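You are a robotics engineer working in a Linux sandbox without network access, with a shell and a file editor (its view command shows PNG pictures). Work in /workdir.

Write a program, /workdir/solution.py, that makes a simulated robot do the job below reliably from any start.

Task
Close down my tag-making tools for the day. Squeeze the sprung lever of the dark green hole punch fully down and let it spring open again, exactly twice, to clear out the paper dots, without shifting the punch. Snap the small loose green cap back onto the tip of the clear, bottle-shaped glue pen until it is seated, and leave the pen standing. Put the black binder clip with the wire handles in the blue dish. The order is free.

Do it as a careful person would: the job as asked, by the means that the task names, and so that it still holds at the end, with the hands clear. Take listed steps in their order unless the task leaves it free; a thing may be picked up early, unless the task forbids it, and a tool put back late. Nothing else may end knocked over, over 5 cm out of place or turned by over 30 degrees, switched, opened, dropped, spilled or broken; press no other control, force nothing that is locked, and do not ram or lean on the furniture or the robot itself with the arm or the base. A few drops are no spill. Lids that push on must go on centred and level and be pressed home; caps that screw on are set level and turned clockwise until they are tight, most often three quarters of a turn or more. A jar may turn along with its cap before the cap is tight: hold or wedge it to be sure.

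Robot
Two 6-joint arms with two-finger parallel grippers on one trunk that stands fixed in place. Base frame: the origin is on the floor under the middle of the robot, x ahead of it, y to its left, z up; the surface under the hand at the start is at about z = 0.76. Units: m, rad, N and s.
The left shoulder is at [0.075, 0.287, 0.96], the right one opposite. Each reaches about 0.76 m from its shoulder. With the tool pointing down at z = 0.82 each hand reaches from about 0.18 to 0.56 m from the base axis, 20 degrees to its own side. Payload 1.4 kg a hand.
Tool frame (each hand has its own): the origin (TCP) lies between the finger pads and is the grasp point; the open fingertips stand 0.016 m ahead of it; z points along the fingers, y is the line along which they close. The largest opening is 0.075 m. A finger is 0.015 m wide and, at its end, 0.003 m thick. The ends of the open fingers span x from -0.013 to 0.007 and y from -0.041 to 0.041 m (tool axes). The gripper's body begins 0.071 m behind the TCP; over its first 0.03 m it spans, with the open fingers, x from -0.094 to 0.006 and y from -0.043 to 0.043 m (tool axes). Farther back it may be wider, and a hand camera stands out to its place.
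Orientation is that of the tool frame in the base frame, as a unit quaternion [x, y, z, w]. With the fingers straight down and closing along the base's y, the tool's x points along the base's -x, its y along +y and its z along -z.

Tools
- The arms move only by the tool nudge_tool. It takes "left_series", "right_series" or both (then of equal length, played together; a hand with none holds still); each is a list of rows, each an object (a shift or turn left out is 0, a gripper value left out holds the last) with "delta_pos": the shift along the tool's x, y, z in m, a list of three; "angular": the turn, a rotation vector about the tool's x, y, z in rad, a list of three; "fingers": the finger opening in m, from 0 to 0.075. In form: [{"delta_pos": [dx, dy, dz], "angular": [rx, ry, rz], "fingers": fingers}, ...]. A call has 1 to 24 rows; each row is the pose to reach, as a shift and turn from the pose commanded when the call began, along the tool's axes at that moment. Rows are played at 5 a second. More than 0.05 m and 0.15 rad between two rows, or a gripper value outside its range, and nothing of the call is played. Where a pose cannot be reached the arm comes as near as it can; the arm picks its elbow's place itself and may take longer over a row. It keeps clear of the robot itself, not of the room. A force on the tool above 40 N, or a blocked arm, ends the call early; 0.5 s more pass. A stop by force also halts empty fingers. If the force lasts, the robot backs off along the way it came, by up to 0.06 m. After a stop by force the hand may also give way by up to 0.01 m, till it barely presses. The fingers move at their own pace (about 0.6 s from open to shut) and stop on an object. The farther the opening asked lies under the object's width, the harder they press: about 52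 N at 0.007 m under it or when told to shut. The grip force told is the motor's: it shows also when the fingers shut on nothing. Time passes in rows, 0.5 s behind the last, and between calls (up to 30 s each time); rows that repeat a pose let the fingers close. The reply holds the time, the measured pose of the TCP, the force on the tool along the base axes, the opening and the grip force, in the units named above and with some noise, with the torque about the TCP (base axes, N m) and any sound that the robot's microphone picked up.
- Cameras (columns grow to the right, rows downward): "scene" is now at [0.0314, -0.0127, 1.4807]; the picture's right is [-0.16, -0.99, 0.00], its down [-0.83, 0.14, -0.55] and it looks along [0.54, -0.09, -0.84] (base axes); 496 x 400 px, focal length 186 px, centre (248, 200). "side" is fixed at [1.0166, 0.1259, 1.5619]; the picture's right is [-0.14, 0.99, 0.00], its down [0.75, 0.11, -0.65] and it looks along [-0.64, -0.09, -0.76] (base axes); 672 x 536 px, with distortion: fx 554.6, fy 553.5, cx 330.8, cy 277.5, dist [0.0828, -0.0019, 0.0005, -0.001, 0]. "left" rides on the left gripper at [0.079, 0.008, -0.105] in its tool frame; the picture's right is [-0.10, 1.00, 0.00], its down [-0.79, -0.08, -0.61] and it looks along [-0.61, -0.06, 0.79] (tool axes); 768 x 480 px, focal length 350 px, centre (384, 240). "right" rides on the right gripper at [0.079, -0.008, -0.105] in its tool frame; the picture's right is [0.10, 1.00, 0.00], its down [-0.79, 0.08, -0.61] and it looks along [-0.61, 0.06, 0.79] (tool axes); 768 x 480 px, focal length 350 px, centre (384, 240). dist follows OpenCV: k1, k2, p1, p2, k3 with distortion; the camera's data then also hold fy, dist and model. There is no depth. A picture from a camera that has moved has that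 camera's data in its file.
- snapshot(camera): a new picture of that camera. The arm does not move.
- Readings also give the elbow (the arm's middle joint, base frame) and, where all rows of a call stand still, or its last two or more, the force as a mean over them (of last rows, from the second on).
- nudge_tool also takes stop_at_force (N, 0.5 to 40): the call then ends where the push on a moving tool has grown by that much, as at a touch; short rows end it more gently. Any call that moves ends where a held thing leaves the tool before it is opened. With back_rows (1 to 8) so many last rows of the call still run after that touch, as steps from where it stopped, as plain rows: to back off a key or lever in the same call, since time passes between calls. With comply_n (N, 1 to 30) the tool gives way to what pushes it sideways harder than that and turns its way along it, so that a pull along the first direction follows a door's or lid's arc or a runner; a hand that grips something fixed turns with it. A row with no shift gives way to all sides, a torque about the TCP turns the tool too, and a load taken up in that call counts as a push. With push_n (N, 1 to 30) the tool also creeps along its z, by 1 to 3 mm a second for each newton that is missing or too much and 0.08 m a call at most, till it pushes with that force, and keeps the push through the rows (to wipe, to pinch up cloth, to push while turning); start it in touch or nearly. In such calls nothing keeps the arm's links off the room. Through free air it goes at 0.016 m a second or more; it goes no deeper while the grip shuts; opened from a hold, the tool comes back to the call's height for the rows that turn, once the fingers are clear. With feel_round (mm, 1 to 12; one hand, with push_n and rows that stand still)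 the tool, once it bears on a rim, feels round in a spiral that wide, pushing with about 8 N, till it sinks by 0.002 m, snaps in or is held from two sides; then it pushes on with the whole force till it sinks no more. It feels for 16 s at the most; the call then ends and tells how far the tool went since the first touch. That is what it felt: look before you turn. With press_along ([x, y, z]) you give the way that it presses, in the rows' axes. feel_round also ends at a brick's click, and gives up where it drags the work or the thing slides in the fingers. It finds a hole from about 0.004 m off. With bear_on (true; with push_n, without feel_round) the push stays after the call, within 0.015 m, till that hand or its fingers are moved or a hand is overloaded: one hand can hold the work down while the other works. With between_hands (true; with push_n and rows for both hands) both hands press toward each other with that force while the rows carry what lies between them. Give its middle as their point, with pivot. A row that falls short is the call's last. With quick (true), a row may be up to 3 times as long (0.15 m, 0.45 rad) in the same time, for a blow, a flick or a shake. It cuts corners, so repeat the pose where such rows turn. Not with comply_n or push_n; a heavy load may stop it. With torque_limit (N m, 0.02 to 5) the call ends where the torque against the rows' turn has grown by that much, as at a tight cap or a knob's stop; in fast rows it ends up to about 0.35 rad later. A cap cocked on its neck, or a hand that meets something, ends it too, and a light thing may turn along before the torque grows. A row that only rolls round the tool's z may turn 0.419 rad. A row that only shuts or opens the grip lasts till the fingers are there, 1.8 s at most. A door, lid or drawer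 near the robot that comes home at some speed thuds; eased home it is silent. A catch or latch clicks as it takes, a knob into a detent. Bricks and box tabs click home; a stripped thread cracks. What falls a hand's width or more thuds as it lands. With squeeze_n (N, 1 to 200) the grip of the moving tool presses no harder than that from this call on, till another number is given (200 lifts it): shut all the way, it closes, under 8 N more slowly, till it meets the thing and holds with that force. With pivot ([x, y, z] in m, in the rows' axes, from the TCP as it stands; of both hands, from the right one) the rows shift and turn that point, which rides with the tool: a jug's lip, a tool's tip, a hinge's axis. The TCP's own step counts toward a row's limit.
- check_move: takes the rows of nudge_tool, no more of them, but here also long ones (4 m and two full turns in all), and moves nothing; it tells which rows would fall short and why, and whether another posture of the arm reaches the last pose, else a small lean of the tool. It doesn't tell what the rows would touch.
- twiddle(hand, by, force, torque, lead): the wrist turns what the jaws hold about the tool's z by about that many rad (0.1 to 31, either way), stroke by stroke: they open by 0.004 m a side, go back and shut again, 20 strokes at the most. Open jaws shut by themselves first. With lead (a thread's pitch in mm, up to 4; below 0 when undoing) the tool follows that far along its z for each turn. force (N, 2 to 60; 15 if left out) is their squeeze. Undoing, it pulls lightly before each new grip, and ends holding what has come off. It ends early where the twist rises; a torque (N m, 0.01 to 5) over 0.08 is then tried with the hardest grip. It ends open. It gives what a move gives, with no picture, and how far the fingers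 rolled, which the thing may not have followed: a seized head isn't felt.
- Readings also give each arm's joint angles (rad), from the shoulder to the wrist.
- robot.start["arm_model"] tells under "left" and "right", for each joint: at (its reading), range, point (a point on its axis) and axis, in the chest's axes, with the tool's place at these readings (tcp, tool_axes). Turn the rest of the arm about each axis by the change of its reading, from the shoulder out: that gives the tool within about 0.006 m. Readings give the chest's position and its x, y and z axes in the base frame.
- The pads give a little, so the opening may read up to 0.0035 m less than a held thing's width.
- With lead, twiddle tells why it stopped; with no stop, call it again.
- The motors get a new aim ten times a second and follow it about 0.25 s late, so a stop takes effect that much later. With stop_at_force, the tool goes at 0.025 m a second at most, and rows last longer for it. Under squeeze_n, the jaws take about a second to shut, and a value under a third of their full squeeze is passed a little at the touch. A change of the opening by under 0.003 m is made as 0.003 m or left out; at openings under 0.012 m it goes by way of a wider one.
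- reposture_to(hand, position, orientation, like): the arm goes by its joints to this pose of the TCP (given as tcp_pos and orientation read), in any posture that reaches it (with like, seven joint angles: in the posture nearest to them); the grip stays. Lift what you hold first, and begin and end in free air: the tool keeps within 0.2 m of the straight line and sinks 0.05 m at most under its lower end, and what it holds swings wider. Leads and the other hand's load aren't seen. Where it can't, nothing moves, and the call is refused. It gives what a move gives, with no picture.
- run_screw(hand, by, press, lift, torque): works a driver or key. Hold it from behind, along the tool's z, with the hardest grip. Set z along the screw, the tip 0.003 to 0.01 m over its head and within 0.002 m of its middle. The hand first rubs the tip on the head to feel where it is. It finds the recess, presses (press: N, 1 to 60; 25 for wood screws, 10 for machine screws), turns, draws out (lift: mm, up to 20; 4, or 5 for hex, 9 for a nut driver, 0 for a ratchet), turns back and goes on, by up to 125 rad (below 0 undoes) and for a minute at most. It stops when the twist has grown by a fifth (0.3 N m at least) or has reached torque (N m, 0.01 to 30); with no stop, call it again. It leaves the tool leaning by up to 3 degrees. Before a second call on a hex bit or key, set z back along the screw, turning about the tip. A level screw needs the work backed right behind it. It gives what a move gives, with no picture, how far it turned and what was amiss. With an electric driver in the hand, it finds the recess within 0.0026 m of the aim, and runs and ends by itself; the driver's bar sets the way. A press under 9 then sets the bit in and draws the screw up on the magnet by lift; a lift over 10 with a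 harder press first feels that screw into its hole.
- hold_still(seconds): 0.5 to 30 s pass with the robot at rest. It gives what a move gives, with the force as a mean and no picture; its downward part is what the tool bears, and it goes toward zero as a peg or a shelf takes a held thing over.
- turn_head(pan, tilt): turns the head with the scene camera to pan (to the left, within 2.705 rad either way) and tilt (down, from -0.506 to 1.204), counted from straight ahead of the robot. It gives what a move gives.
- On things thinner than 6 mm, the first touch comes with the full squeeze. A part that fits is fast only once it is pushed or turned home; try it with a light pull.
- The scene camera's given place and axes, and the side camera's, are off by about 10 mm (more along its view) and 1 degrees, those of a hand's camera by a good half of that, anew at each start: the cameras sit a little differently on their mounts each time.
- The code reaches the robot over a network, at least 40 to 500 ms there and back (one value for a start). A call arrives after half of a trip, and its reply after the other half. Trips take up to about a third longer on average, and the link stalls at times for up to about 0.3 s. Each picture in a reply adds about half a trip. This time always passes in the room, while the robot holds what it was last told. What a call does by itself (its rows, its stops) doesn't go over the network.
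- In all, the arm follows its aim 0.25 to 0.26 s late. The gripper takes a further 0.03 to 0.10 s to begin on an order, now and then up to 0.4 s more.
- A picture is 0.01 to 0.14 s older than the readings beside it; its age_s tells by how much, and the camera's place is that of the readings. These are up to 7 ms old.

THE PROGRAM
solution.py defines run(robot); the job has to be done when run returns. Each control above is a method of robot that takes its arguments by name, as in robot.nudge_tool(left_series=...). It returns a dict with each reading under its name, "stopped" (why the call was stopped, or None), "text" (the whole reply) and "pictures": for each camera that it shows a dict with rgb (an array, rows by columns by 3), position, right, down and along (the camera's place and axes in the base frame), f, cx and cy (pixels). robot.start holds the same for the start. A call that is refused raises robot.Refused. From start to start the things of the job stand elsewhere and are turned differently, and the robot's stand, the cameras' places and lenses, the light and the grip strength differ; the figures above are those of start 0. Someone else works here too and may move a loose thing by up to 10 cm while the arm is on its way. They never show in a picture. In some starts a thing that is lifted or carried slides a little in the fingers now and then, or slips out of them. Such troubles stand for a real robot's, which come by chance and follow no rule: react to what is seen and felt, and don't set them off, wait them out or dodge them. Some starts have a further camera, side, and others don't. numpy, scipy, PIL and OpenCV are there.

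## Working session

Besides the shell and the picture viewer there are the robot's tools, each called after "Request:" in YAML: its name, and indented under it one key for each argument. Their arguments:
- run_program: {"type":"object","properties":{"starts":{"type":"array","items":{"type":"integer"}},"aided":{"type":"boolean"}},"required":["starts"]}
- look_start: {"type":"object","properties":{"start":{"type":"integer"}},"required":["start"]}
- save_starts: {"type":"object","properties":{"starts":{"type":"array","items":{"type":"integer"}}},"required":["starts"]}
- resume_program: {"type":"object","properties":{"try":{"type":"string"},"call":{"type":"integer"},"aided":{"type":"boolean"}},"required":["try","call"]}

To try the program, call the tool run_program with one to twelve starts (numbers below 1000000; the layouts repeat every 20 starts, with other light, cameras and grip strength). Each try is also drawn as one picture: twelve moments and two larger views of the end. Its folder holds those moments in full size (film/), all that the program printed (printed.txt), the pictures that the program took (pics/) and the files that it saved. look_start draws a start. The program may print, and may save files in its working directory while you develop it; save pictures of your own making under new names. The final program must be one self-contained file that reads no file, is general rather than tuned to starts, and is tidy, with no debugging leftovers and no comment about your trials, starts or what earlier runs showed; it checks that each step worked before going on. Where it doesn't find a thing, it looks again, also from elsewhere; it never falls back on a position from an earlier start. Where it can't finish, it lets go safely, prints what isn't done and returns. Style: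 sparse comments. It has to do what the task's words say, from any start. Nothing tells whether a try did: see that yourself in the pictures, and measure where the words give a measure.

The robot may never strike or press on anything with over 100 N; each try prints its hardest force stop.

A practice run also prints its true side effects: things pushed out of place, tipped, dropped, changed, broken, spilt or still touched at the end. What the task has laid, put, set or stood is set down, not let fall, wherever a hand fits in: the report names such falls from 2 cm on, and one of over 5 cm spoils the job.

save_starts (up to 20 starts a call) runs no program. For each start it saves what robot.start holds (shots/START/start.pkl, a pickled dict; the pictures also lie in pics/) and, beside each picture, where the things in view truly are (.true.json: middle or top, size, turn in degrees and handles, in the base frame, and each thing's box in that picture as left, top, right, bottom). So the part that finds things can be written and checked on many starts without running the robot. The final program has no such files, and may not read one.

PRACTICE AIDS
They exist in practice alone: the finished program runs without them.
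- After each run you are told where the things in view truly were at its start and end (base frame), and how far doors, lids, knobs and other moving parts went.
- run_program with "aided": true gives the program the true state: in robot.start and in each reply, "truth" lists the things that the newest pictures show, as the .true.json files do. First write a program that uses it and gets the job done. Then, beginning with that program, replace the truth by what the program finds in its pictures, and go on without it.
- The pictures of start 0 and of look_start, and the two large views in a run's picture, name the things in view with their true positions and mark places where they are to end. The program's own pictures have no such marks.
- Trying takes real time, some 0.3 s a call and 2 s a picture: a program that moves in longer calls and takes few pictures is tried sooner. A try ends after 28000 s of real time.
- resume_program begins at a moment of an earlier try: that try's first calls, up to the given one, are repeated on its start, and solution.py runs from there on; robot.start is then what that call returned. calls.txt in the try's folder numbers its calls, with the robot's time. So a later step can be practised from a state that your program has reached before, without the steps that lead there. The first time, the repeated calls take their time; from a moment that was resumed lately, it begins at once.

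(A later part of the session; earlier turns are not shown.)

```bash
cd /workdir && ls && wc -l src/*.py && cat src/e_job.py
```

```text
__pycache__
build.sh
crop.py
dev
final_a.py
mont.py
pics
runs
sheet.py
shots
show.py
solution.py
src
src_v0
src_v1
src_v2
src_v3
src_v4
src_v5
src_v6
start0
sumry.py
tools_list.py
v
  156 src/a_geom.py
  330 src/b_calib.py
  199 src/c_things.py
  252 src/d_arm.py
  714 src/e_job.py
 1651 total
# ---------------------------------------------------------------- the job

# Where a hand looks from: heading towards the other arm, radius, height, lean, twist.
SWEEP = [(0.75, 0.27, 0.23, 0.0, 0.0), (1.0, 0.33, 0.2, 0.15, -0.45), (0.95, 0.46, 0.19, 0.45, 0.1),
         (0.6, 0.47, 0.19, 0.5, 0.5), (0.5, 0.36, 0.21, 0.15, 0.55), (0.3, 0.38, 0.22, 0.3, -0.1),
         (0.25, 0.5, 0.19, 0.5, -0.3), (-0.1, 0.47, 0.2, 0.4, 0.3)]
TWISTS = (0, -0.3, 0.3, -0.6, 0.6, -0.9, 0.9, -1.25, 1.25)
PINCH = 0.0055
SHORT = 0.0013  # a sinking hand holds the cap this much short of its aim
TRAVEL = np.radians(22)


@lru_cache
def skin(width):
    """Points on and in the fingers, and on and in the rest of a hand."""
    t = np.linspace(0, 1, 8)[:, None, None]
    i, j = np.triu_indices(8, 1)
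    parts = [(part[i] + t * (part[j] - part[i])).reshape(-1, 3) for part in gripper(width)]
    return np.vstack(parts[:2]), np.vstack(parts[2:])


def lean_of(R):
    return np.arctan2(-R[2, 0], -R[2, 2])


class Job:
    def __init__(self, robot):
        self.rig = Rig(robot)
        self.arms = list(self.rig.arms.values())
        self.places, self.last, self.trusted = {}, {}, set()
        self.carried, self.shifted, self.misses, self.strokes = None, False, 0, 0

    # ------------------------------------------------------------ looking

    def sweep(self, arm):
        self.take_up(arm)
        views = []
        for inward, radius, height, lean, twist in SWEEP:
            heading = -arm.side * inward
            R = attitude(heading - arm.side * twist, lean)
            arm.travel(spot(arm.foot + radius * flat(heading), height), R)
            views.append(self.rig.look(arm))
        return views

    def survey(self):
        survey = self.rig.survey
        for arm in self.arms:
            self.sweep(arm)
            survey.measure_tips(arm.hand, arm.read("width"))
        survey.polish()
        for view in survey.views:
            self.rig.mask(view)
        note("links", [v.links for v in survey.views], [b.tips is not None for b in survey.bodies.values()])  #D
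        for thing in (CAP, PEN, PUNCH, CLIP, DISH):
            self.spot_in(thing, survey.views)

    def surveyed(self):
        return any(view.pinned for view in self.rig.survey.views)

    def forget(self, thing):
        self.places = {shape: place for shape, place in self.places.items() if shape.name != thing.name}
        self.trusted &= set(self.places)

    def spot_in(self, thing, views):
        """Finds a thing in these views, however it lies."""
        self.forget(thing)
        found = [(*shape.find(views), shape) for shape in SHAPES if shape.name == thing.name]
        _, place, shape = max(found, key=lambda f: f[0] * (f[1] is not None))
        note("find", thing.name, SHAPES.index(shape), [round(f[0], 2) for f in found], place)  #D
        if place is None:
            return False
        self.places[shape] = self.last[thing.name] = pen_axis(views, place)[0] if shape is PEN else place
        return True

    def view_of(self, arm, place, height=0.0, twist=0.0):
        """A picture of a place, from above everything."""
        heading = arm.heading(place)
        target = spot(arm.foot + np.clip(arm.distance(place), 0.26, 0.85) * flat(heading), height)
        for turned in heading + twist * np.array([1, 0.5, 0]):
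            for slant, back in ((0.6, 0.3), (0.75, 0.33), (0.9, 0.38), (1.05, 0.46), (0.42, 0.3), (0.2, 0.3)):
                R = attitude(turned, slant - 0.37)
                p = target - (back - height) * (flat(turned) * np.sin(slant) - UP * np.cos(slant)) - R @ arm.body.lens
                p[2] = max(p[2], HIGH + 0.018)
                if arm.reaches(p, R):
                    self.take_up(arm).travel(p, R)
                    return self.rig.look(arm)
        raise Trouble("a place is out of the hand's sight")

    def handiest(self, place):
        """The arm to look at a place with: the one that is at work, if it holds something."""
        return min(self.arms, key=lambda arm: abs(arm.distance(place) - 0.45) - bool(arm.held))

    def take_up(self, arm):
        self.rig.other(arm).park()
        return arm

    def seek(self, thing):
        """Looks for a thing round its last place, then all over the table."""
        last = self.last.get(thing.name, np.array([0.45, 0, 0]))
        arm = self.handiest(last)
        views = [self.view_of(arm, last + shift * flat(arm.heading(last)), twist=twist)
                 for shift, twist in ((0, -0.6), (-0.06, 0), (0.04, 0.6))]
        for further in ([arm] if arm.held else [arm, self.rig.other(arm)]) + [None]:
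            if self.spot_in(thing, views):
                return
            if further:
                views += self.sweep(further)
        raise Trouble(f"the {thing.name} is nowhere to be seen")

    def shape_of(self, thing):
        """The shape that a thing has as it lies now."""
        if not any(shape.name == thing.name for shape in self.places):
            self.seek(thing)
        return next(shape for shape in self.places if shape.name == thing.name)

    def place_of(self, thing):
        shape = self.shape_of(thing)
        return self.places[shape]

    def still_there(self, shape, view):
        """False if the picture shows that a thing has left its place."""
        last = self.places[shape]
        before, seen = shape.judge([view], last)
        if shape in self.trusted or seen < 0.1:
            note("  BLIND", shape.name)  #D
            return True
        place = shape.fit([view], last)
        score = shape.judge([view], place)[0]
        note("  check", shape.name, round(score, 2), round(seen, 2), ((place - last) * 1000).round(1), round(before, 2))  #D
        return score > 0.8 * shape.enough and (shape.alike(place, last) or before > 0.75 * score)

    def has_moved(self, shape):
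        """Finds a thing anew after a doubtful picture. If it has stayed put, such pictures no longer count."""
        before = self.places[shape]
        self.seek(shape)
        if shape in self.places and shape.alike(self.places[shape], before):
            self.trusted.add(shape)
            return False
        return True

    def give_up(self, why, *shapes):
        """Ends a step that cannot be planned, unless a new look shows one of these things elsewhere."""
        raise (Again if any(self.has_moved(shape) for shape in shapes) else Trouble)(why)

    def expect(self, shape, arm):
        """A picture that shows a thing in its place."""
        view = self.rig.look(arm)
        if not self.still_there(shape, view):
            self.has_moved(shape)
            raise Again(f"the {shape.name} did not show in its place")
        return view

    def mind_pen(self, arm, p):
        """Makes sure of the pen's place before the hand comes down near it."""
        if PEN in self.places and norm(self.places[PEN][:2] - p[:2]) < 0.24:
            if not self.still_there(PEN, self.view_of(arm, self.places[PEN])) and self.has_moved(PEN):
                raise Again("the glue pen was moved")
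        self.take_up(arm)

    # ------------------------------------------------------------ planning

    def room(self, arm, poses, width, spare):
        """How near the hand, with its camera's line of sight, comes to the table and to other things."""
        fingers, rest = skin(width)
        whole = np.vstack([rest, fingers, np.linspace(arm.body.lens, TIP, 12), arm.cargo])
        least = 1.0
        for p, R, *_ in poses:
            points = p + whole @ R.T
            least = min(least, points[:len(rest), 2].min() - TABLE)
            for shape, place in self.places.items():
                near = points[:len(rest)] if shape is spare else points
                for along, radius, height in shape.bulk:
                    out = np.linalg.norm(near[:, :2] - place[:2] - along * flat(place[2])[:2], axis=1) - radius
                    least = min(least, np.hypot(np.maximum(out, 0), np.maximum(near[:, 2] - TABLE - height, 0)).min())
        return least

    def stance(self, arm, options, width, spare, limit=np.inf, force=5):
        """Of (cost, p, R, ...) poses, the cheapest that the hand can come down to and press with this force."""
        best = None
        for cost, p, R, *more in sorted(options, key=lambda option: option[0]):
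            if cost >= limit:
                break
            room = self.room(arm, [(p, R)], width, spare)
            if room < 0.005 or cost + 60 * max(0.025 - room, 0) >= limit:
                continue
            q, miss = arm.joints(p, R, 0.06)
            if miss > 5e-4 or not arm.reaches(p + 0.02 * UP, R):
                continue
            cost += 0.6 * (not arm.reaches(p + 0.015 * flat(arm.heading(p)), R))
            room = min(room, self.room(arm, map(arm.body.tool, arm.ascent(q)), width, spare))
            cost += 60 * max(0.025 - room, 0)
            if room > 0.005 and cost < limit and (not force or self.take_up(arm).allowed(q, force)):
                best, limit = (cost, p, R, *more), cost
        return best

    @staticmethod
    def twists(arm, target, lean, point, twists=TWISTS):
        """Poses of one lean that bring a point of the tool to the target."""
        for twist in twists:
            R = attitude(arm.heading(target) + twist, lean)
            yield 0.6 * abs(twist), target - R @ point, R

    def free_spots(self, near, distances, radius):
        """Bare bits of table round a place, clear of all things that aren't at that place."""
        ring = radius * np.vstack([CIRCLE, CIRCLE / 2])
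        others = [(spot(place) + along * flat(place[2]), size) for shape, place in self.places.items()
                  for along, size, _ in shape.bulk if norm(place[:2] - near[:2]) > 0.01]
        for distance in distances:
            for angle in np.arange(12 if distance else 1) * np.pi / 6:
                p = spot(near) + distance * flat(angle)
                if all(norm(p - middle) > size + radius for middle, size in others):
                    if any(view.bareness(p + ring) > 0.9 for view in self.rig.survey.views):
                        yield p

    # ------------------------------------------------------------ taking up and putting back

    def lift(self, arm, shape, cargo):
        """Takes note of what the shut fingers hold, as points in the tool frame, and raises it."""
        p, R = arm.pose()
        arm.held, arm.cargo, self.carried = arm.read("width"), cargo, (arm, shape, p, R)
        self.forget(shape)
        arm.move(p + 0.03 * UP, R, pace=0.015)

    def set_down(self, arm, p, R):
        """Puts what the hand holds on the table, with the tool above p."""
        p = spot(p, 0.0005 - (arm.cargo @ R[2]).min())
        arm.travel(p + 0.025 * UP, R)
        arm.move(p + 0.004 * UP, R, pace=0.008)
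        arm.settle(p, R, aside=0.003, tries=5)
        self.last[self.carried[1].name], self.carried = p, None
        arm.release(arm.held + 0.02)
        arm.move(p + 0.03 * UP, R, pace=0.012)
        arm.rise()

    def clear_hands(self):
        """Puts back what is still held; what was lost will be sought under the hand."""
        if self.carried:
            arm, shape, p, R = self.carried
            try:
                if arm.held:
                    self.set_down(arm, p, R)
            finally:
                if self.carried and not arm.held:
                    self.last[shape.name], self.carried = arm.pose(TIP)[0], None

    # ------------------------------------------------------------ the cap

    def plan_cap(self, cap, spare):
        pen = spot(self.places[PEN], COLLAR + PINCH)
        best = (np.inf, None, None)
        for lean in (0.42, 0.32, 0.52, 0.2, 0.62, 0.72, 0.8):
            for arm in self.arms:
                cost = 2.5 * abs(lean - 0.4) + 2 * max(arm.distance(cap), arm.distance(pen))
                pick = self.stance(arm, self.twists(arm, cap, lean, TIP), 0.035, spare, best[0] - cost)
                if pick:
                    cost += pick[0]
                    put = self.stance(arm, self.twists(arm, pen, lean, TIP), 0.035, PEN, best[0] - cost, 20)
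                    best = (cost + put[0], arm, pick[2]) if put else best
        if best[1] is None:
            self.give_up("no hand can bring the cap to the pen", self.shape_of(CAP), PEN)
        note("plan cap", best[0], best[1].hand, best[2][:, 2])  #D
        return best[1:]

    def close_in(self, arm, shape, R, height):
        """Comes down over the cap, looking at it again and again, and shuts the fingers at this height."""
        self.mind_pen(arm, self.places[shape])
        arm.travel(spot(self.places[shape], height + 0.07) - R @ TIP, R, 0.035)
        views = []
        for above in (0.07, 0.025, 0.004):
            arm.move(spot(self.places[shape], height + above) - R @ TIP, R, pace=0.012)
            views.append(self.expect(shape, arm))
            self.places[shape] = shape.fit(views, self.places[shape])
        arm.settle(spot(self.places[shape], height), R, TIP)
        if not 0.007 < arm.grip(GENTLE) < 0.017:
            self.miss(arm, shape, 0.035)

    def miss(self, arm, shape, width):
        arm.fingers(width)
        arm.rise(pace=0.015)
        self.forget(shape)
        raise Again(f"the fingers missed the {shape.name}")

    def held_cap(self, arm, view, rim, axes):
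        """Where the cap's rim is in the tool frame; None if it doesn't show as it should."""
        p, R = arm.body.holder(view)
        patch = Patch(view, CAP, p + R @ rim, R @ axes)
        across = np.cross([0, 1, 0], rim - arm.body.lens)
        steps = np.c_[[0, 1, 0], across / norm(across)]

        def score(shift):
            return patch.score(p + R @ (rim + steps @ shift), R @ axes)[0]

        still = np.zeros(2)
        shift = climb(score, still, np.full(2, 0.002))
        note("  held", round(score(shift), 2), (shift * 1000).round(1), arm.read("width"), round(score(still), 2))  #D
        if score(shift) < 0.5:
            return None
        doubtful = score(shift) < 0.8 and score(still) > 0.7 * score(shift)
        return rim if doubtful else rim + steps @ shift

    def pick_cap(self, shape):
        base = shape.points[:, 2].min()
        arm, R = self.plan_cap(spot(self.places[shape], base + PINCH), PEN if shape is CAP_ON_PEN else CAP)
        self.close_in(arm, shape, R, base + PINCH)
        p, R = arm.pose()
        rim = self.held_cap(arm, self.rig.look(arm), R.T @ (spot(self.places[shape], base) - p) * [1, 0, 1], R.T)
        if rim is None:
            self.miss(arm, shape, 0.035)
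        self.rig.snapped = False
        self.lift(arm, shape, rim + CAP.points @ R)
        return arm, rim, R.T

    def aim_cap(self, arm, rim, axes, R):
< truncated lines 345-451 >
...0.002, tries=4)
            arm.settle(p + shift, R, aside=0.002, tries=4)
            self.places[PEN] = self.places[CAP_ON_PEN] = self.places[CAP_ON_PEN] + (arm.pose()[0] - p) * [1, 1, 0]
        arm.release(0.04)
        p, R = arm.pose()
        arm.move(p + 0.04 * UP, R, pace=0.012)
        arm.rise()

    def stand_cap(self):
        """Stands the lying cap on its rim, or else lays it so that this can be done next."""
        cap = self.places[LYING_CAP]
        wide, ahead = TWISTS + (-1.6, 1.6, -1.95, 1.95), TWISTS[:3]
        ways = [(np.pi, 0.8, -0.42, wide), (np.pi, 0.7, -0.5, wide), (0, -0.45, 0.8, wide)]
        for lean in (0.4, 0.15, 0.65):
            ways += [(np.pi, lean, lean, ahead), (0, lean, lean, wide[-2:])]
        for (end, before, after, twists), arm in product(ways, sorted(self.arms, key=lambda arm: arm.distance(cap))):
            R = attitude(cap[2] + end, before)
            if not self.stance(arm, [(0, spot(cap, 0.0045) - R @ TIP, R)], 0.035, LYING_CAP):
                continue
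            options = [(cost + 5 * norm(free - spot(cap)), p, R2)
                       for free in self.free_spots(cap, (0, 0.05, 0.1, 0.15), 0.025)
                       for cost, p, R2 in self.twists(arm, free + 0.006 * UP, after, TIP, twists)
                       if before != after or 0.38 < arm.distance(free) < 0.5]
            put = self.stance(arm, options, 0.035, LYING_CAP)
            if put:
                note("plan stand", arm.hand, end, before, after, put[0], put[1])  #D
                self.close_in(arm, LYING_CAP, R, 0.0045)
                (p, R), (origin, axes) = arm.pose(), Shape.pose(self.places[LYING_CAP])
                self.lift(arm, LYING_CAP, (origin + LYING_CAP.points @ axes.T - p) @ R)
                return self.set_down(arm, *put[1:])
        raise Trouble("the cap lies where no hand can stand it up")

    def pen_capped(self):
        """Whether the cap has snapped and shows on the pen, which may have shifted under it."""
        if not (self.rig.snapped and CAP_ON_PEN in self.places):
            return False
        last = self.places[CAP_ON_PEN]
        view = self.view_of(self.handiest(last), last, COLLAR)
        place = CAP_ON_PEN.fit([view], last, 0.005)
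        score, seen = CAP_ON_PEN.judge([view], place)
        note("  capped", round(score, 2), round(seen, 2), ((place - last) * 1000).round(1))  #D
        if score > 0.55 and seen > 0.5:
            self.places[CAP_ON_PEN] = place
        else:
            self.seek(CAP)
        if CAP_ON_PEN in self.places:
            self.places[PEN] = self.places[CAP_ON_PEN]
        return CAP_ON_PEN in self.places

    # ------------------------------------------------------------ the clip

    def plan_clip(self, limit=np.inf, force=5):
        """How to take the clip by its two ends, best with the lean that it takes to reach the dish."""
        clip, options = self.places[CLIP], []
        arm = min(self.arms, key=lambda arm: arm.distance(self.places[DISH]))
        needed = np.interp(arm.distance(self.places[DISH]), (0.47, 0.66), (0, 0.8))
        leans = (0.45, 0.35, 0.2, 0.05, -0.15, -0.35, 0.55, 0.65, 0.75, 0.82)
        for end, skew, lean, bank in product((0, np.pi), np.arange(-5, 6) * 0.15, leans, (0, -0.1, 0.1, -0.2, 0.2)):
            heading = clip[2] + end + skew
            twist = abs(wrap(heading - arm.heading(clip)))
            if twist < 2.1:
                R = turn(bank * flat(heading)) @ attitude(heading, lean)
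                target = spot(clip, 0.006 + 0.016 * abs(bank)) - 0.001 * flat(clip[2])
                cost = 2 * abs(skew) + 2 * skew ** 2 + 4 * abs(bank) + abs(lean - 0.45) + 2 * max(needed - lean, 0)
                options.append((cost + 0.2 * twist, target - R @ TIP, R, arm))
        return self.stance(arm, options, 0.055, CLIP, limit, force)

    def plan_shift(self, arm, R):
        """A small shift of the pen, the only one that it gets, to make room for taking the clip."""
        pen, clip, best = self.places[PEN], spot(self.places[CLIP]), (np.inf, None)
        spots = [] if self.shifted else self.free_spots(pen, [0.036], 0.018)
        for free in sorted(spots, key=lambda free: -norm(free - clip))[:4]:
            self.places[PEN] = free * [1, 1, 0]
            pick = arm.reaches(free + COLLAR * UP - R @ TIP, R) and self.plan_clip(best[0], force=0)
            best = (pick[0], free - spot(pen)) if pick else best
        self.places[PEN] = pen
        return best[1]

    def shift_pen(self):
        """Takes the capped pen out of the way of the hand that goes for the clip."""
        if CAP_ON_PEN in self.places:
            height = COLLAR + PINCH + 0.002  # fingertips that close on the collar tip the pen over
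            arm, R = self.plan_cap(spot(self.places[PEN], height), PEN)
            shift = self.plan_shift(arm, R)
            if shift is not None:
                self.close_in(arm, CAP_ON_PEN, R, height)
                return self.leave_pen(arm, shift)
        return self.give_up("no hand can get at the clip", CLIP)

    def plan_drop(self, arm, middle, lean):
        """A pose that holds the clip, whose middle is given in the tool frame, on the dish's floor."""
        dish, options = spot(self.places[DISH]), []
        for short in (0, 0.008, 0.016):
            for new in np.clip(lean + np.arange(-1, 9) * 0.15, -0.2, 0.82):
                for cost, p, R in self.twists(arm, dish - short * flat(arm.heading(dish)), new, middle):
                    points = p + arm.cargo @ R.T - dish
                    out = np.linalg.norm(points[:, :2], axis=1)
                    floor = np.interp(out, (0.022, 0.036, 0.046, 0.054), (0.004, 0.01, 0.021, 0.033))
                    cost += 1.5 * abs(new - lean) + 40 * short
                    options.append((cost, p + UP * np.max(floor - points[:, 2]), R))
        return self.stance(arm, options, 0.045, DISH)

    def pick_clip(self, arm, p, R):
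        """Takes up the clip, and gives its middle in the tool frame."""
        self.mind_pen(arm, p)
        arm.travel(p + 0.07 * UP, R, 0.055)
        for above in (0.07, 0.025):
            arm.move(p + above * UP, R)
            self.expect(CLIP, arm)
        arm.settle(p + 0.025 * UP, R, aside=0.002, up=0.005)
        arm.move(p + 0.003 * UP, R, pace=0.01)
        arm.settle(p, R, aside=0.0015, up=0.0015)
        arm.grip(GENTLE)
        width = arm.grip(FIRM)
        note("  clip width", width)  #D
        if not 0.026 < width < 0.04:
            self.miss(arm, CLIP, 0.055)
        (p, R), clip = arm.pose(), self.places[CLIP]
        body = R.T @ (spot(clip) - p) * [1, 0, 1]
        heading = np.arctan2(-R[0, 1], R[1, 1])
        axes = R.T @ turn(UP * (heading + np.pi * (np.cos(heading - clip[2]) < 0)))
        self.lift(arm, CLIP, body + np.vstack([CLIP.points, block(6, 12, 42, 7, 9)]) @ axes.T)
        return body + axes @ (0.008, 0, 0)

    def carry(self, arm, p, R):
        """Carries low over the table where the way is clear, else high."""
        here, facing = arm.pose()
        path = arm.line(np.r_[here[:2], max(here[2], p[2])], facing, arm.q())
        path += arm.line(p, R, path[-1])
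        poses = [arm.body.tool(q) for q in path]
        if all(pose[0][2] > p[2] - 0.002 for pose in poses) and self.room(arm, poses, 0.035, DISH) > 0.025:
            note("  low")  #D
            if arm.follow(path, pace=0.025):
                raise Again(f"the {arm.hand} arm was stopped on its way")
        else:
            arm.travel(p, R)

    def stow_clip(self):
        self.place_of(CLIP)
        if self.clip_stowed():
            return None
        pick = self.plan_clip()
        if pick is None:
            return self.shift_pen()
        note("plan clip", pick[0], pick[2][:, 2])  #D
        _, p, R, arm = pick
        middle, lean = self.pick_clip(arm, p, R), lean_of(R)
        for _ in range(3):
            drop = self.plan_drop(arm, middle, lean)
            if drop is None:
                raise Trouble("the dish is out of reach")
            _, p, R = drop
            note("plan drop", drop[0], R[:, 2], p - spot(self.places[DISH]))  #D
            self.carry(arm, p + 0.044 * UP, R)
            if self.still_there(DISH, self.rig.look(arm)):
                arm.settle(p + 0.04 * UP, R, aside=0.004, up=0.006, tries=3)
                arm.move(p + 0.004 * UP, R, pace=0.012)
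                arm.settle(p, R, aside=0.003, up=0.002, tries=3)
                note("  clip width", arm.read("width"))  #D
                if self.still_there(DISH, self.rig.look(arm)):
                    self.last[CLIP.name], self.carried = self.places[DISH], None
                    arm.release(0.045)
                    arm.move(p + 0.05 * UP, R, pace=0.015)
                    return arm.rise()
            self.seek(DISH)
        raise Trouble("the dish is not where it was seen")

    def clip_stowed(self):
        dish = self.place_of(DISH)
        if CLIP in self.places:
            return norm(self.places[CLIP][:2] - dish[:2]) < 0.035
        arm = self.handiest(dish)
        view = self.view_of(arm, dish)
        if not self.still_there(DISH, view):
            self.seek(DISH)
            dish = self.places[DISH]
            view = self.view_of(self.handiest(dish), dish)
        inside, outline = (cv2.convexHull(np.round(view.project(spot(dish) + points)).astype(np.int32))
                           for points in (lathe((33, 52)), CLIP.points))
        mask = cv2.fillConvexPoly(np.zeros_like(view.clear), inside, 255) & view.clear
        black = np.sum(view.paints["black"][mask > 0] > 127) / cv2.contourArea(outline)
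        note("  black in dish", round(black, 2))  #D
        return black > 0.25

    # ------------------------------------------------------------ the punch

    def paddle(self, angle):
        """The point of the lever that the fingers press, with the lever turned down by this angle."""
        p, R = Shape.pose(self.places[PUNCH])
        return p + R @ ([-0.036, 0, 0.034] + turn([0, angle, 0]) @ [0.078, 0, 0.0266])

    def lever_angle(self, arm):
        p, R = Shape.pose(self.places[PUNCH])
        x, _, z = R.T @ (arm.pose(TOE)[0] - p) - [-0.036, 0, 0.034]
        return np.arctan2(0.0266, 0.078) - np.arctan2(z, x)

    def plan_punch(self):
        self.place_of(PUNCH)
        target, best = self.paddle(TRAVEL), None
        for arm in sorted(self.arms, key=lambda arm: arm.distance(target)):
            options = [(cost + 2 * abs(lean - 0.3) + 3 * arm.distance(target), p, R, arm)
                       for lean in (0.3, 0.15, 0, 0.45, 0.6) for cost, p, R in self.twists(arm, target, lean, TOE)]
            best = self.stance(arm, options, 0.03, PUNCH, best[0] if best else np.inf, 42) or best
        if best is None:
            self.give_up("no hand can get at the punch", PUNCH)
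        note("plan punch", best[0], best[3].hand, best[2][:, 2])  #D
        return best[3], best[2]

    def stroke(self, arm, R):
        """Presses the lever to its stop and lets it up again; tells whether it was fully down."""
        def aim(angle, force):
            return arm.bearing(arm.body.joints(self.paddle(angle) - R @ TOE, R, arm.q())[0], force, TOE)

        arm.grip(FIRM)
        arm.settle(self.paddle(0) + 0.003 * UP, R, TOE, 0.0012, 0.002)
        most = min(29, 20 * LEAD / arm.apart(aim(TRAVEL, 20), aim(TRAVEL, 0)))
        angle, force, full, shares = 0.0, 0.0, 0, [0.8, 0.6, 0.4, 0.2, 0]
        for _ in range(20):
            stood, ahead = arm.q(), np.clip(TRAVEL + 0.02 - angle, 0, 0.035)
            full += force + 2.5 > most
            stopped = arm.glide([aim(angle + ahead, min(force + 2.5, most))])
            if stopped or self.lever_angle(arm) < angle - 0.1:
                arm.aim, arm.unsure, shares = stood, True, []  # the robot now aims at where the hand stood
                break
            angle, force = self.lever_angle(arm), arm.push(TOE)
            note("  lever", np.degrees(angle).round(1), round(force, 1), arm.read("force"), ((arm.pose(TOE)[0] - self.paddle(angle)) * 1000).round(1), round(arm.apart(arm.aim, arm.q()), 3), round(most, 1))  #D
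            if full == 2 or arm.read("force")[2] > 35 or (angle > 0.5 * TRAVEL and force < 6):
                break
        arm.glide([aim(share * min(angle, TRAVEL), share * 0.75 * force) for share in shares] + [aim(-0.05, 0)], 0.012)
        arm.move(self.paddle(0) + 0.02 * UP - R @ TOE, R, pace=0.012)
        return bool(force > 15 and angle > TRAVEL - (0.12 if force > 27 else 0.02))

    def work_punch(self):
        arm, R = self.plan_punch()
        self.mind_pen(arm, self.places[PUNCH])
        arm.travel(self.paddle(0) + 0.06 * UP - R @ TOE, R, 0.05)
        self.expect(PUNCH, arm)
        arm.move(self.paddle(0) + 0.016 * UP - R @ TOE, R, pace=0.012)
        self.expect(PUNCH, arm)
        while self.strokes < 2:
            down = self.stroke(arm, R)
            self.strokes += down
            if not down or arm.unsure:
                self.forget(PUNCH)
                raise Again("the lever did not go smoothly down to its stop")
            arm.fingers(0.05)
            self.expect(PUNCH, arm)
        arm.rise()

    def punched(self):
        """Whether the lever has been down twice, and the punch has been seen with it up again."""
        self.place_of(PUNCH)
        return self.strokes == 2

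    # ------------------------------------------------------------ the whole

    def attempt(self, step, done):
        """Works at a step till it is seen to be done; gives what is amiss if it is not."""
        amiss = "it did not work out"
        for tries_left in range(6, -1, -1):
            try:
                self.clear_hands()
                if done():
                    return None
                if tries_left:
                    step()
            except Again as trouble:
                note("AGAIN", trouble)  #D
                amiss = str(trouble)
            except Exception as trouble:
                note("TROUBLE", trouble, "" if isinstance(trouble, Trouble) else _tb.format_exc())  #D
                return str(trouble) or repr(trouble)
        return amiss

    def withdraw(self):
        for move in [self.clear_hands] + [arm.park for arm in self.arms]:
            try:
                move()
            except Exception as trouble:
                print(f"The hands may not be clear: {trouble}.")


def run(robot):
    job = Job(robot)
    steps = {"capping the glue pen": (job.cap_pen, job.pen_capped),
             "putting the clip in the dish": (job.stow_clip, job.clip_stowed),
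             "working the punch twice": (job.work_punch, job.punched)}
    amiss = dict.fromkeys(steps, job.attempt(job.survey, job.surveyed))
    if job.surveyed():
        for _ in range(2):
            amiss = {name: job.attempt(*step) for name, step in steps.items()}
    job.withdraw()
    for name, why in amiss.items():
        if why:
            print(f"Not done: {name} ({why}).")
```

```bash
cd /workdir && cat src/d_arm.py && cat build.sh && cat /tmp/ed1.py
```

```text
# ---------------------------------------------------------------- motion

GAINS = np.array([80.0, 77.0, 80.0, 19.5, 10.0, 10.0])
LAG = np.array([0.003, 0.013, 0.006, 0.006, 0.005, 0.005])
LEAD = 0.138  # with its aim any farther from the hand, the robot takes the arm to be blocked
OPEN = 0.075
GENTLE, FIRM = 12, 200  # the tapered cap can shoot out of a firm grip
HIGH = TABLE + 0.155
TIP = np.array([0.003, 0, 0.0158])
TOE = np.array([0.0073, 0, 0.0158])  # the corner of the fingertips that is lowest when they lean


class Arm:
    """Moves one arm by true poses."""

    def __init__(self, rig, hand):
        self.rig, self.hand = rig, hand
        self.body = rig.survey.bodies[hand]
        self.chain = self.body.chain
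        self.foot = self.chain.points[0]
        self.side = np.sign(self.foot[1])
        self.aim, self.unsure = self.q(), False
        self.held, self.cargo = 0.0, np.zeros((0, 3))

    def read(self, name):
        return self.rig.state[f"{self.hand}_{name}"]

    def q(self):
        return np.array(self.read("joint angles"))[self.chain.used]

    def pose(self, point=(0, 0, 0)):
        return self.body.tool(self.q(), point)[:2]

    def apart(self, q1, q2):
        return norm(self.chain.pose(q1)[0] - self.chain.pose(q2)[0])

    def heading(self, p):
        return np.arctan2(p[1] - self.foot[1], p[0] - self.foot[0])

    def distance(self, p):
        return norm(p[:2] - self.foot[:2])

    def joints(self, p, R, margin=0.02):
        seed = np.r_[self.heading(p), 0.6, 1.3, 0.8, 1.57, 0] * [self.chain.axes[0, 2], 1, 1, 1, 1, 1]
        return self.body.joints(p, R, seed, margin)

    def reaches(self, p, R):
        lens, lean = p + R @ self.body.lens, R[:, 2] @ flat(self.heading(p))
        if self.distance(p) < 0.2 + 0.1 * lean or (lens[0] < 0.195 and abs(lens[1]) < 0.22 and lens[2] < 0.97):
            return False
        return self.joints(p, R, 0.06)[1] < 5e-4

    def parts(self, q, width):
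        """The convex parts of the hand and the forearm, in the room."""
        p, R, _ = self.body.tool(q)
        points = self.chain.frames(q)[2]
        cube = block(40, -40, 40, -40, 40)
        forearm = [np.vstack([points[i] + cube, points[i + 1] + cube]) for i in (2, 3, 4)]
        return [p + part @ R.T for part in gripper(width)] + forearm

    def series(self, aims, fingers=None):
        """Joint aims as rows for the robot, counted from the present aim."""
        p0, R0 = self.chain.pose(self.aim)
        grip = {} if fingers is None else {"fingers": float(fingers)}
        rows = [{"delta_pos": (R0.T @ (p - p0)).tolist(), "angular": turn_of(R0.T @ R).tolist(), **grip}
                for p, R in map(self.chain.pose, aims)]
        return {self.hand + "_series": rows}

    def allowed(self, q, force):
        """Whether the robot would let the arm come down to q and press there with this force."""
        top = ([q] + self.ascent(q))[-1]
        aims = [*np.linspace(self.aim, top, 7)[1:], q, self.bearing(q, force, TIP)]
        text = self.rig.call("check_move", **self.series(aims))["text"]
        return str(len(aims)) not in text.partition("fall short: row")[2].partition("(")[0]

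    def play(self, aims, fingers=None, **options):
        """Plays a list of joint aims, and tells whether they were stopped."""
        for first in range(0, len(aims), 24):
            lead, part = self.aim - self.q(), aims[first:first + 24]
            reply = self.rig.call("nudge_tool", **self.series(part, fingers), **options)
            stopped = reply["stopped"] or "out of reach" in reply["text"]
            self.aim = part[-1]
            if stopped:
                self.rig.call("hold_still", seconds=1.0)
                self.aim, self.unsure = self.q() + lead * (not reply["stopped"]), True
            if self.read("width") < 0.4 * self.held:
                self.held, self.cargo = 0.0, np.zeros((0, 3))
                raise Again("it slipped out of the fingers")
            if stopped:
                return True
        return False

    def glide(self, goals, pace=0.04, fingers=None):
        """Goes through joint aims, in rows no longer than the pace."""
        aims, low, high = [self.aim], self.chain.limits[:, 0] + 0.01, self.chain.limits[:, 1] - 0.01
        for goal in goals:
            start, goal = aims[-1], np.clip(goal, low, high)
            count = int(np.abs(goal - start).max() / 0.1) + 1
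            while True:
                steps = np.linspace(start, goal, count + 1)
                poses = [self.chain.pose(q) for q in steps]
                gaps = [pose_gap(*a, *b) for a, b in zip(poses, poses[1:])]
                if all(norm(gap[:3]) < pace and norm(gap[3:]) < 0.12 for gap in gaps):
                    break
                count += 1
            aims += list(steps[1:])
        return self.play(aims[1:] + aims[-1:], fingers)

    def line(self, p, R, q):
        """Joint angles along the straight line from the pose at q."""
        p0, R0, _ = self.body.tool(q)
        swing = turn_of(R @ R0.T)
        count = int(np.ceil(max(norm(p - p0) / 0.03, norm(swing) / 0.1, 1)))
        path = []
        for t in np.arange(1, count + 1) / count:
            q = self.body.joints(p0 + t * (p - p0), turn(t * swing) @ R0, q, 0.02)[0]
            path.append(q)
        return path

    def follow(self, path, **options):
        """Goes along joint angles through free air; tells whether it failed to."""
        aims = [q + LAG * np.clip((q - before) / 0.006, -1, 1) for before, q in zip([self.q()] + path, path)]
        stopped = self.glide(aims, **options)
        if self.apart(self.aim, self.q()) > 0.04:
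            note("ASTRAY", self.apart(self.aim, self.q()))  #D
            self.aim, self.unsure, stopped = self.q(), True, True
        return stopped

    def move(self, p, R, **options):
        return self.follow(self.line(p, R, self.q()), **options)

    def ascent(self, q):
        """Joint angles straight up from q, till the whole hand is above the things on the table."""
        p, R, _ = self.body.tool(q)
        lowest = p[2] + (np.vstack(gripper(OPEN)) @ R[2]).min()
        return self.line(p + UP * (HIGH - lowest), R, q) if lowest < HIGH - 0.003 else []

    def rise(self, **options):
        """Goes straight up; after a stop, the aim is taken anew from where the arm hangs freely."""
        for _ in range(3):
            path = self.ascent(self.q())
            if path:
                self.follow(path, **options)
            if not self.unsure:
                return
            self.rig.call("hold_still", seconds=1.0)
            self.aim, self.unsure = self.q(), False

    def travel(self, p, R, fingers=OPEN):
        """Goes up, over and down to a pose."""
        self.rise()
        goal = self.joints(p, R)[0]
        path = self.ascent(goal)[::-1] + [goal]
        if self.follow(path[:1], fingers=None if self.held else fingers) or (path[1:] and self.follow(path[1:])):
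            raise Again(f"the {self.hand} arm was stopped on its way")

    def park(self):
        p = np.array([0.25, 0.48 * self.side, 0.99])
        if norm(self.pose()[0] - p) > 0.03:
            self.travel(p, attitude(self.heading(p), 0.1))

    def fingers(self, width):
        self.play([self.aim] * 4, width)

    def grip(self, squeeze):
        """Shuts the fingers with this force, and gives their opening."""
        self.play([self.aim] * 4, 0.0, squeeze_n=squeeze)
        return self.read("width")

    def release(self, width):
        self.held, self.cargo = 0.0, np.zeros((0, 3))
        self.fingers(width)

    def correction(self, gap, J):
        """The small turn of the joints that makes up a gap in the pose, best of all in its position."""
        weight = 1 / np.repeat([0.0003, 0.02], 3)
        A = J * weight[:, None]
        return np.linalg.solve(A.T @ A + np.diag(1e6 / np.array([10, 10, 2, 10, 10, 5]) ** 2), A.T @ (gap * weight))

    def creep(self, p, R, point):
        """One small step of a point of the tool towards p, against the joints' friction."""
        q = self.q()
        now, R0, J = self.body.tool(q, point)
        step = self.correction(pose_gap(p, R, now, R0), J)
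        lead = self.aim - q + 0.7 * step
        if abs(step[1]) > 0.002:
            lead[1] += np.sign(step[1]) * max(0.008 - np.sign(step[1]) * (self.aim - q)[1], 0)
        most = 0.02 + LAG + np.abs(step)
        self.glide([q + np.clip(lead, -most, most)])

    def settle(self, p, R, point=(0, 0, 0), aside=0.0008, up=0.001, tries=12):
        """Brings a point of the tool to p, and tells whether it got there."""
        for n in range(tries + 1):
            gap, ease = pose_gap(p, R, *self.pose(point)), 1 + 0.6 * n / tries
            if norm(gap[:2]) < aside * ease and abs(gap[2]) < up * ease and norm(gap[3:]) < 0.03 + 0.003 * n:
                note("  settle", n, (gap * 1000).round(1))  #D
                return True
            if n < tries:
                self.creep(p, R, point)
        note("  UNSETTLED", (gap * 1000).round(1))  #D
        if norm(gap[:3]) > 0.02:
            self.unsure = True
            raise Again(f"the {self.hand} hand could not get to its place")
        return False

    def bearing(self, q, force, point):
        """The aim at which the arm, standing at q, presses a point of the tool down with this force."""
        return q - force * self.body.tool(q, point)[2][2] / GAINS

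    def push(self, point):
        """The force with which the joints press a point of the tool down."""
        q = self.q()
        lever = self.body.tool(q, point)[2][2]
        return -(GAINS * (self.aim - q)) @ lever / (lever @ lever)


class Rig:
    """The robot, its two arms and all that its cameras have seen."""

    def __init__(self, robot):
        self.robot, self.state = robot, robot.start
        self.survey = Survey(robot.start)
        self.arms = {hand: Arm(self, hand) for hand in HANDS}
        self.snapped = False

    def call(self, name, **arguments):
        try:
            reply = getattr(self.robot, name)(**arguments)
        except self.robot.Refused as refusal:
            raise Trouble(f"a move was refused ({refusal})") from None
        if "left_tcp_pos" in reply:
            self.state = reply
        self.snapped |= any(line.startswith("heard") and "snap" in line for line in reply["text"].splitlines())
        return reply

    def other(self, arm):
        return self.arms[HANDS[arm.hand == "left"]]

    def look(self, arm):
        picture = self.call("snapshot", camera=arm.hand)["pictures"][arm.hand]
        view = self.survey.add(picture, arm.hand, arm.q())
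        other = self.other(arm)
        view.width, view.beside = arm.read("width"), other.parts(other.q(), other.read("width"))
        view.call = len(_LOG) - 1  #D
        self.mask(view)
        return view

    def mask(self, view):
        p, R = self.survey.bodies[view.hand].holder(view)
        view.hide([p + part @ R.T for part in gripper(view.width)[:3]] + view.beside)


#!/bin/bash
# ./build.sh final | ./build.sh [extra files]
cd /workdir
if [ "$1" = final ]; then cat src/*.py | grep -v '#D$' > solution.py; else cat src/*.py "$@" > solution.py; fi
python3 -m py_compile solution.py
import re
def sub(f, a, b, n=1):
    s = open(f).read()
    assert s.count(a) >= 1, (f, a)
    assert n != 1 or s.count(a) == 1, (f, a, s.count(a))
    open(f, 'w').write(s.replace(a, b))
def between(f, start, end, new):
    s = open(f).read(); i = s.index(start); j = s.index(end, i) if end else len(s)
    open(f, 'w').write(s[:i] + new + s[j:])
```

```bash
cd /workdir && sed -n 335,460p src/e_job.py
```

```text
        return rim, axis

    def lower_cap(self, arm, rim, R, axis):
        """Lowers the cap over the nozzle; False if its rim stays on the nozzle's tip."""
        arm.settle(axis + (NOZZLE + 0.004) * UP, R, rim, 0.0007, 0.002)
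        at_tip = 0
        for _ in range(25):
            off = arm.pose(rim)[0] - axis
            note("  lower", (off * 1000).round(1), ((arm.aim - arm.q()) * 1000).round(1))  #D
            at_tip = at_tip + 1 if abs(off[2] - NOZZLE) < 0.002 else 0
            if off[2] < COLLAR + 0.004 or (arm.aim - arm.q())[1] > (0.018 if at_tip > 3 else 0.035):
                break
            waiting = off[2] > NOZZLE + 0.002 and norm(off[:2]) > 0.0013
            arm.creep(axis + (off[2] - 0.003 * (not waiting)) * UP, R, rim)
        return off[2] < NOZZLE - 0.005

    def press_cap(self, arm, rim, axis):
        """Presses straight down till the cap snaps."""
        arm.grip(FIRM)
        q0, lead, trim = arm.q(), 0.5 * (arm.aim - arm.q()), np.zeros(6)
        J = arm.body.tool(q0, rim)[2]
        q0 = q0 + arm.correction(np.r_[axis + COLLAR * UP - arm.pose(rim)[0], 0, 0, 0], J)

        def lean_on(force):
            arm.glide([arm.bearing(q0, force, rim) + lead + trim])
            off = arm.pose(rim)[0] - axis
            note("  press", round(force, 1), (off * 1000).round(1), arm.read("force"), round(arm.push(rim), 1), ((arm.q() - q0) * 1000).round(1))  #D
            trim[:] += 0.6 * arm.correction(np.r_[-off[:2], 0, 0, 0, 0], J)
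            return norm(off[:2]) < 0.007 and off[2] > COLLAR - 0.004 - 0.0003 * force

        force, steady = 0.0, True
        while steady and not self.rig.snapped and force < min(13 + 1.5 * self.misses, 19):
            force += 1.5
            steady = lean_on(force)
        if self.rig.snapped:
            lean_on(force + 2)
        arm.glide(np.linspace(arm.aim, arm.q(), 6)[1:])
        arm.grip(GENTLE)
        note("  press eased", ((arm.pose(rim)[0] - axis) * 1000).round(1), arm.read("force"))  #D

    def seat_cap(self, arm, rim, axes):
        """One try at bringing the held cap onto the pen."""
        pen = self.places[PEN]
        put = self.stance(arm, self.twists(arm, spot(pen, COLLAR), lean_of(axes.T), rim), 0.035, PEN, force=18)
        if put is None:
            raise Again("this hand cannot bring the cap to the pen")
        R = put[2]
        arm.travel(spot(pen, 0.145) - R @ rim, R)
        arm.move(spot(pen, 0.122) - R @ rim, R, pace=0.012)
        rim, axis = self.aim_cap(arm, rim, axes, R)
        if axis is not None:
            ahead = np.cross(R[:, 1], UP)
            axis += (0, 0, 0.002, -0.002)[self.misses % 4] * ahead
            if self.lower_cap(arm, rim, R, axis + SHORT * ahead):
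                self.press_cap(arm, rim, axis)
            if self.rig.snapped:
                return
            note("NOSNAP", self.misses)  #D
            self.misses += 1
            arm.move(axis + (NOZZLE + 0.008) * UP - R @ rim, R, pace=0.008)
        self.seek(PEN)

    def cap_pen(self):
        self.place_of(PEN)
        shape = self.shape_of(CAP)
        if shape is LYING_CAP:
            return self.stand_cap()
        arm, rim, axes = self.pick_cap(shape)
        for _ in range(4):
            self.seat_cap(arm, rim, axes)
            if self.rig.snapped:
                self.places[CAP_ON_PEN] = self.last[CAP.name] = self.places[PEN]
                self.carried = None
                barred = CLIP in self.places and DISH in self.places and not self.plan_clip(force=0)
                return self.leave_pen(arm, self.plan_shift(arm, arm.pose()[1]) if barred else None)
        raise Again("the cap did not snap on")

    def leave_pen(self, arm, shift):
        """Lets go of the cap on the pen, after setting the pen aside by the shift, if there is one."""
        p, R = arm.pose()
        if shift is not None:
            note("plan shift", arm.hand, shift)  #D
            self.shifted = True
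            arm.move(p + 0.01 * UP, R, pace=0.005)
            arm.move(p + shift + 0.008 * UP, R, pace=0.008)
            arm.settle(p + shift + 0.003 * UP, R, aside=0.002, up=0.002, tries=4)
            arm.settle(p + shift, R, aside=0.002, tries=4)
            self.places[PEN] = self.places[CAP_ON_PEN] = self.places[CAP_ON_PEN] + (arm.pose()[0] - p) * [1, 1, 0]
        arm.release(0.04)
        p, R = arm.pose()
        arm.move(p + 0.04 * UP, R, pace=0.012)
        arm.rise()

    def stand_cap(self):
        """Stands the lying cap on its rim, or else lays it so that this can be done next."""
        cap = self.places[LYING_CAP]
        wide, ahead = TWISTS + (-1.6, 1.6, -1.95, 1.95), TWISTS[:3]
        ways = [(np.pi, 0.8, -0.42, wide), (np.pi, 0.7, -0.5, wide), (0, -0.45, 0.8, wide)]
        for lean in (0.4, 0.15, 0.65):
            ways += [(np.pi, lean, lean, ahead), (0, lean, lean, wide[-2:])]
        for (end, before, after, twists), arm in product(ways, sorted(self.arms, key=lambda arm: arm.distance(cap))):
            R = attitude(cap[2] + end, before)
            if not self.stance(arm, [(0, spot(cap, 0.0045) - R @ TIP, R)], 0.035, LYING_CAP):
                continue
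            options = [(cost + 5 * norm(free - spot(cap)), p, R2)
                       for free in self.free_spots(cap, (0, 0.05, 0.1, 0.15), 0.025)
                       for cost, p, R2 in self.twists(arm, free + 0.006 * UP, after, TIP, twists)
                       if before != after or 0.38 < arm.distance(free) < 0.5]
            put = self.stance(arm, options, 0.035, LYING_CAP)
            if put:
                note("plan stand", arm.hand, end, before, after, put[0], put[1])  #D
                self.close_in(arm, LYING_CAP, R, 0.0045)
                (p, R), (origin, axes) = arm.pose(), Shape.pose(self.places[LYING_CAP])
                self.lift(arm, LYING_CAP, (origin + LYING_CAP.points @ axes.T - p) @ R)
                return self.set_down(arm, *put[1:])
        raise Trouble("the cap lies where no hand can stand it up")

    def pen_capped(self):
        """Whether the cap has snapped and shows on the pen, which may have shifted under it."""
        if not (self.rig.snapped and CAP_ON_PEN in self.places):
            return False
        last = self.places[CAP_ON_PEN]
        view = self.view_of(self.handiest(last), last, COLLAR)
        place = CAP_ON_PEN.fit([view], last, 0.005)
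        score, seen = CAP_ON_PEN.judge([view], place)
        note("  capped", round(score, 2), round(seen, 2), ((place - last) * 1000).round(1))  #D
```

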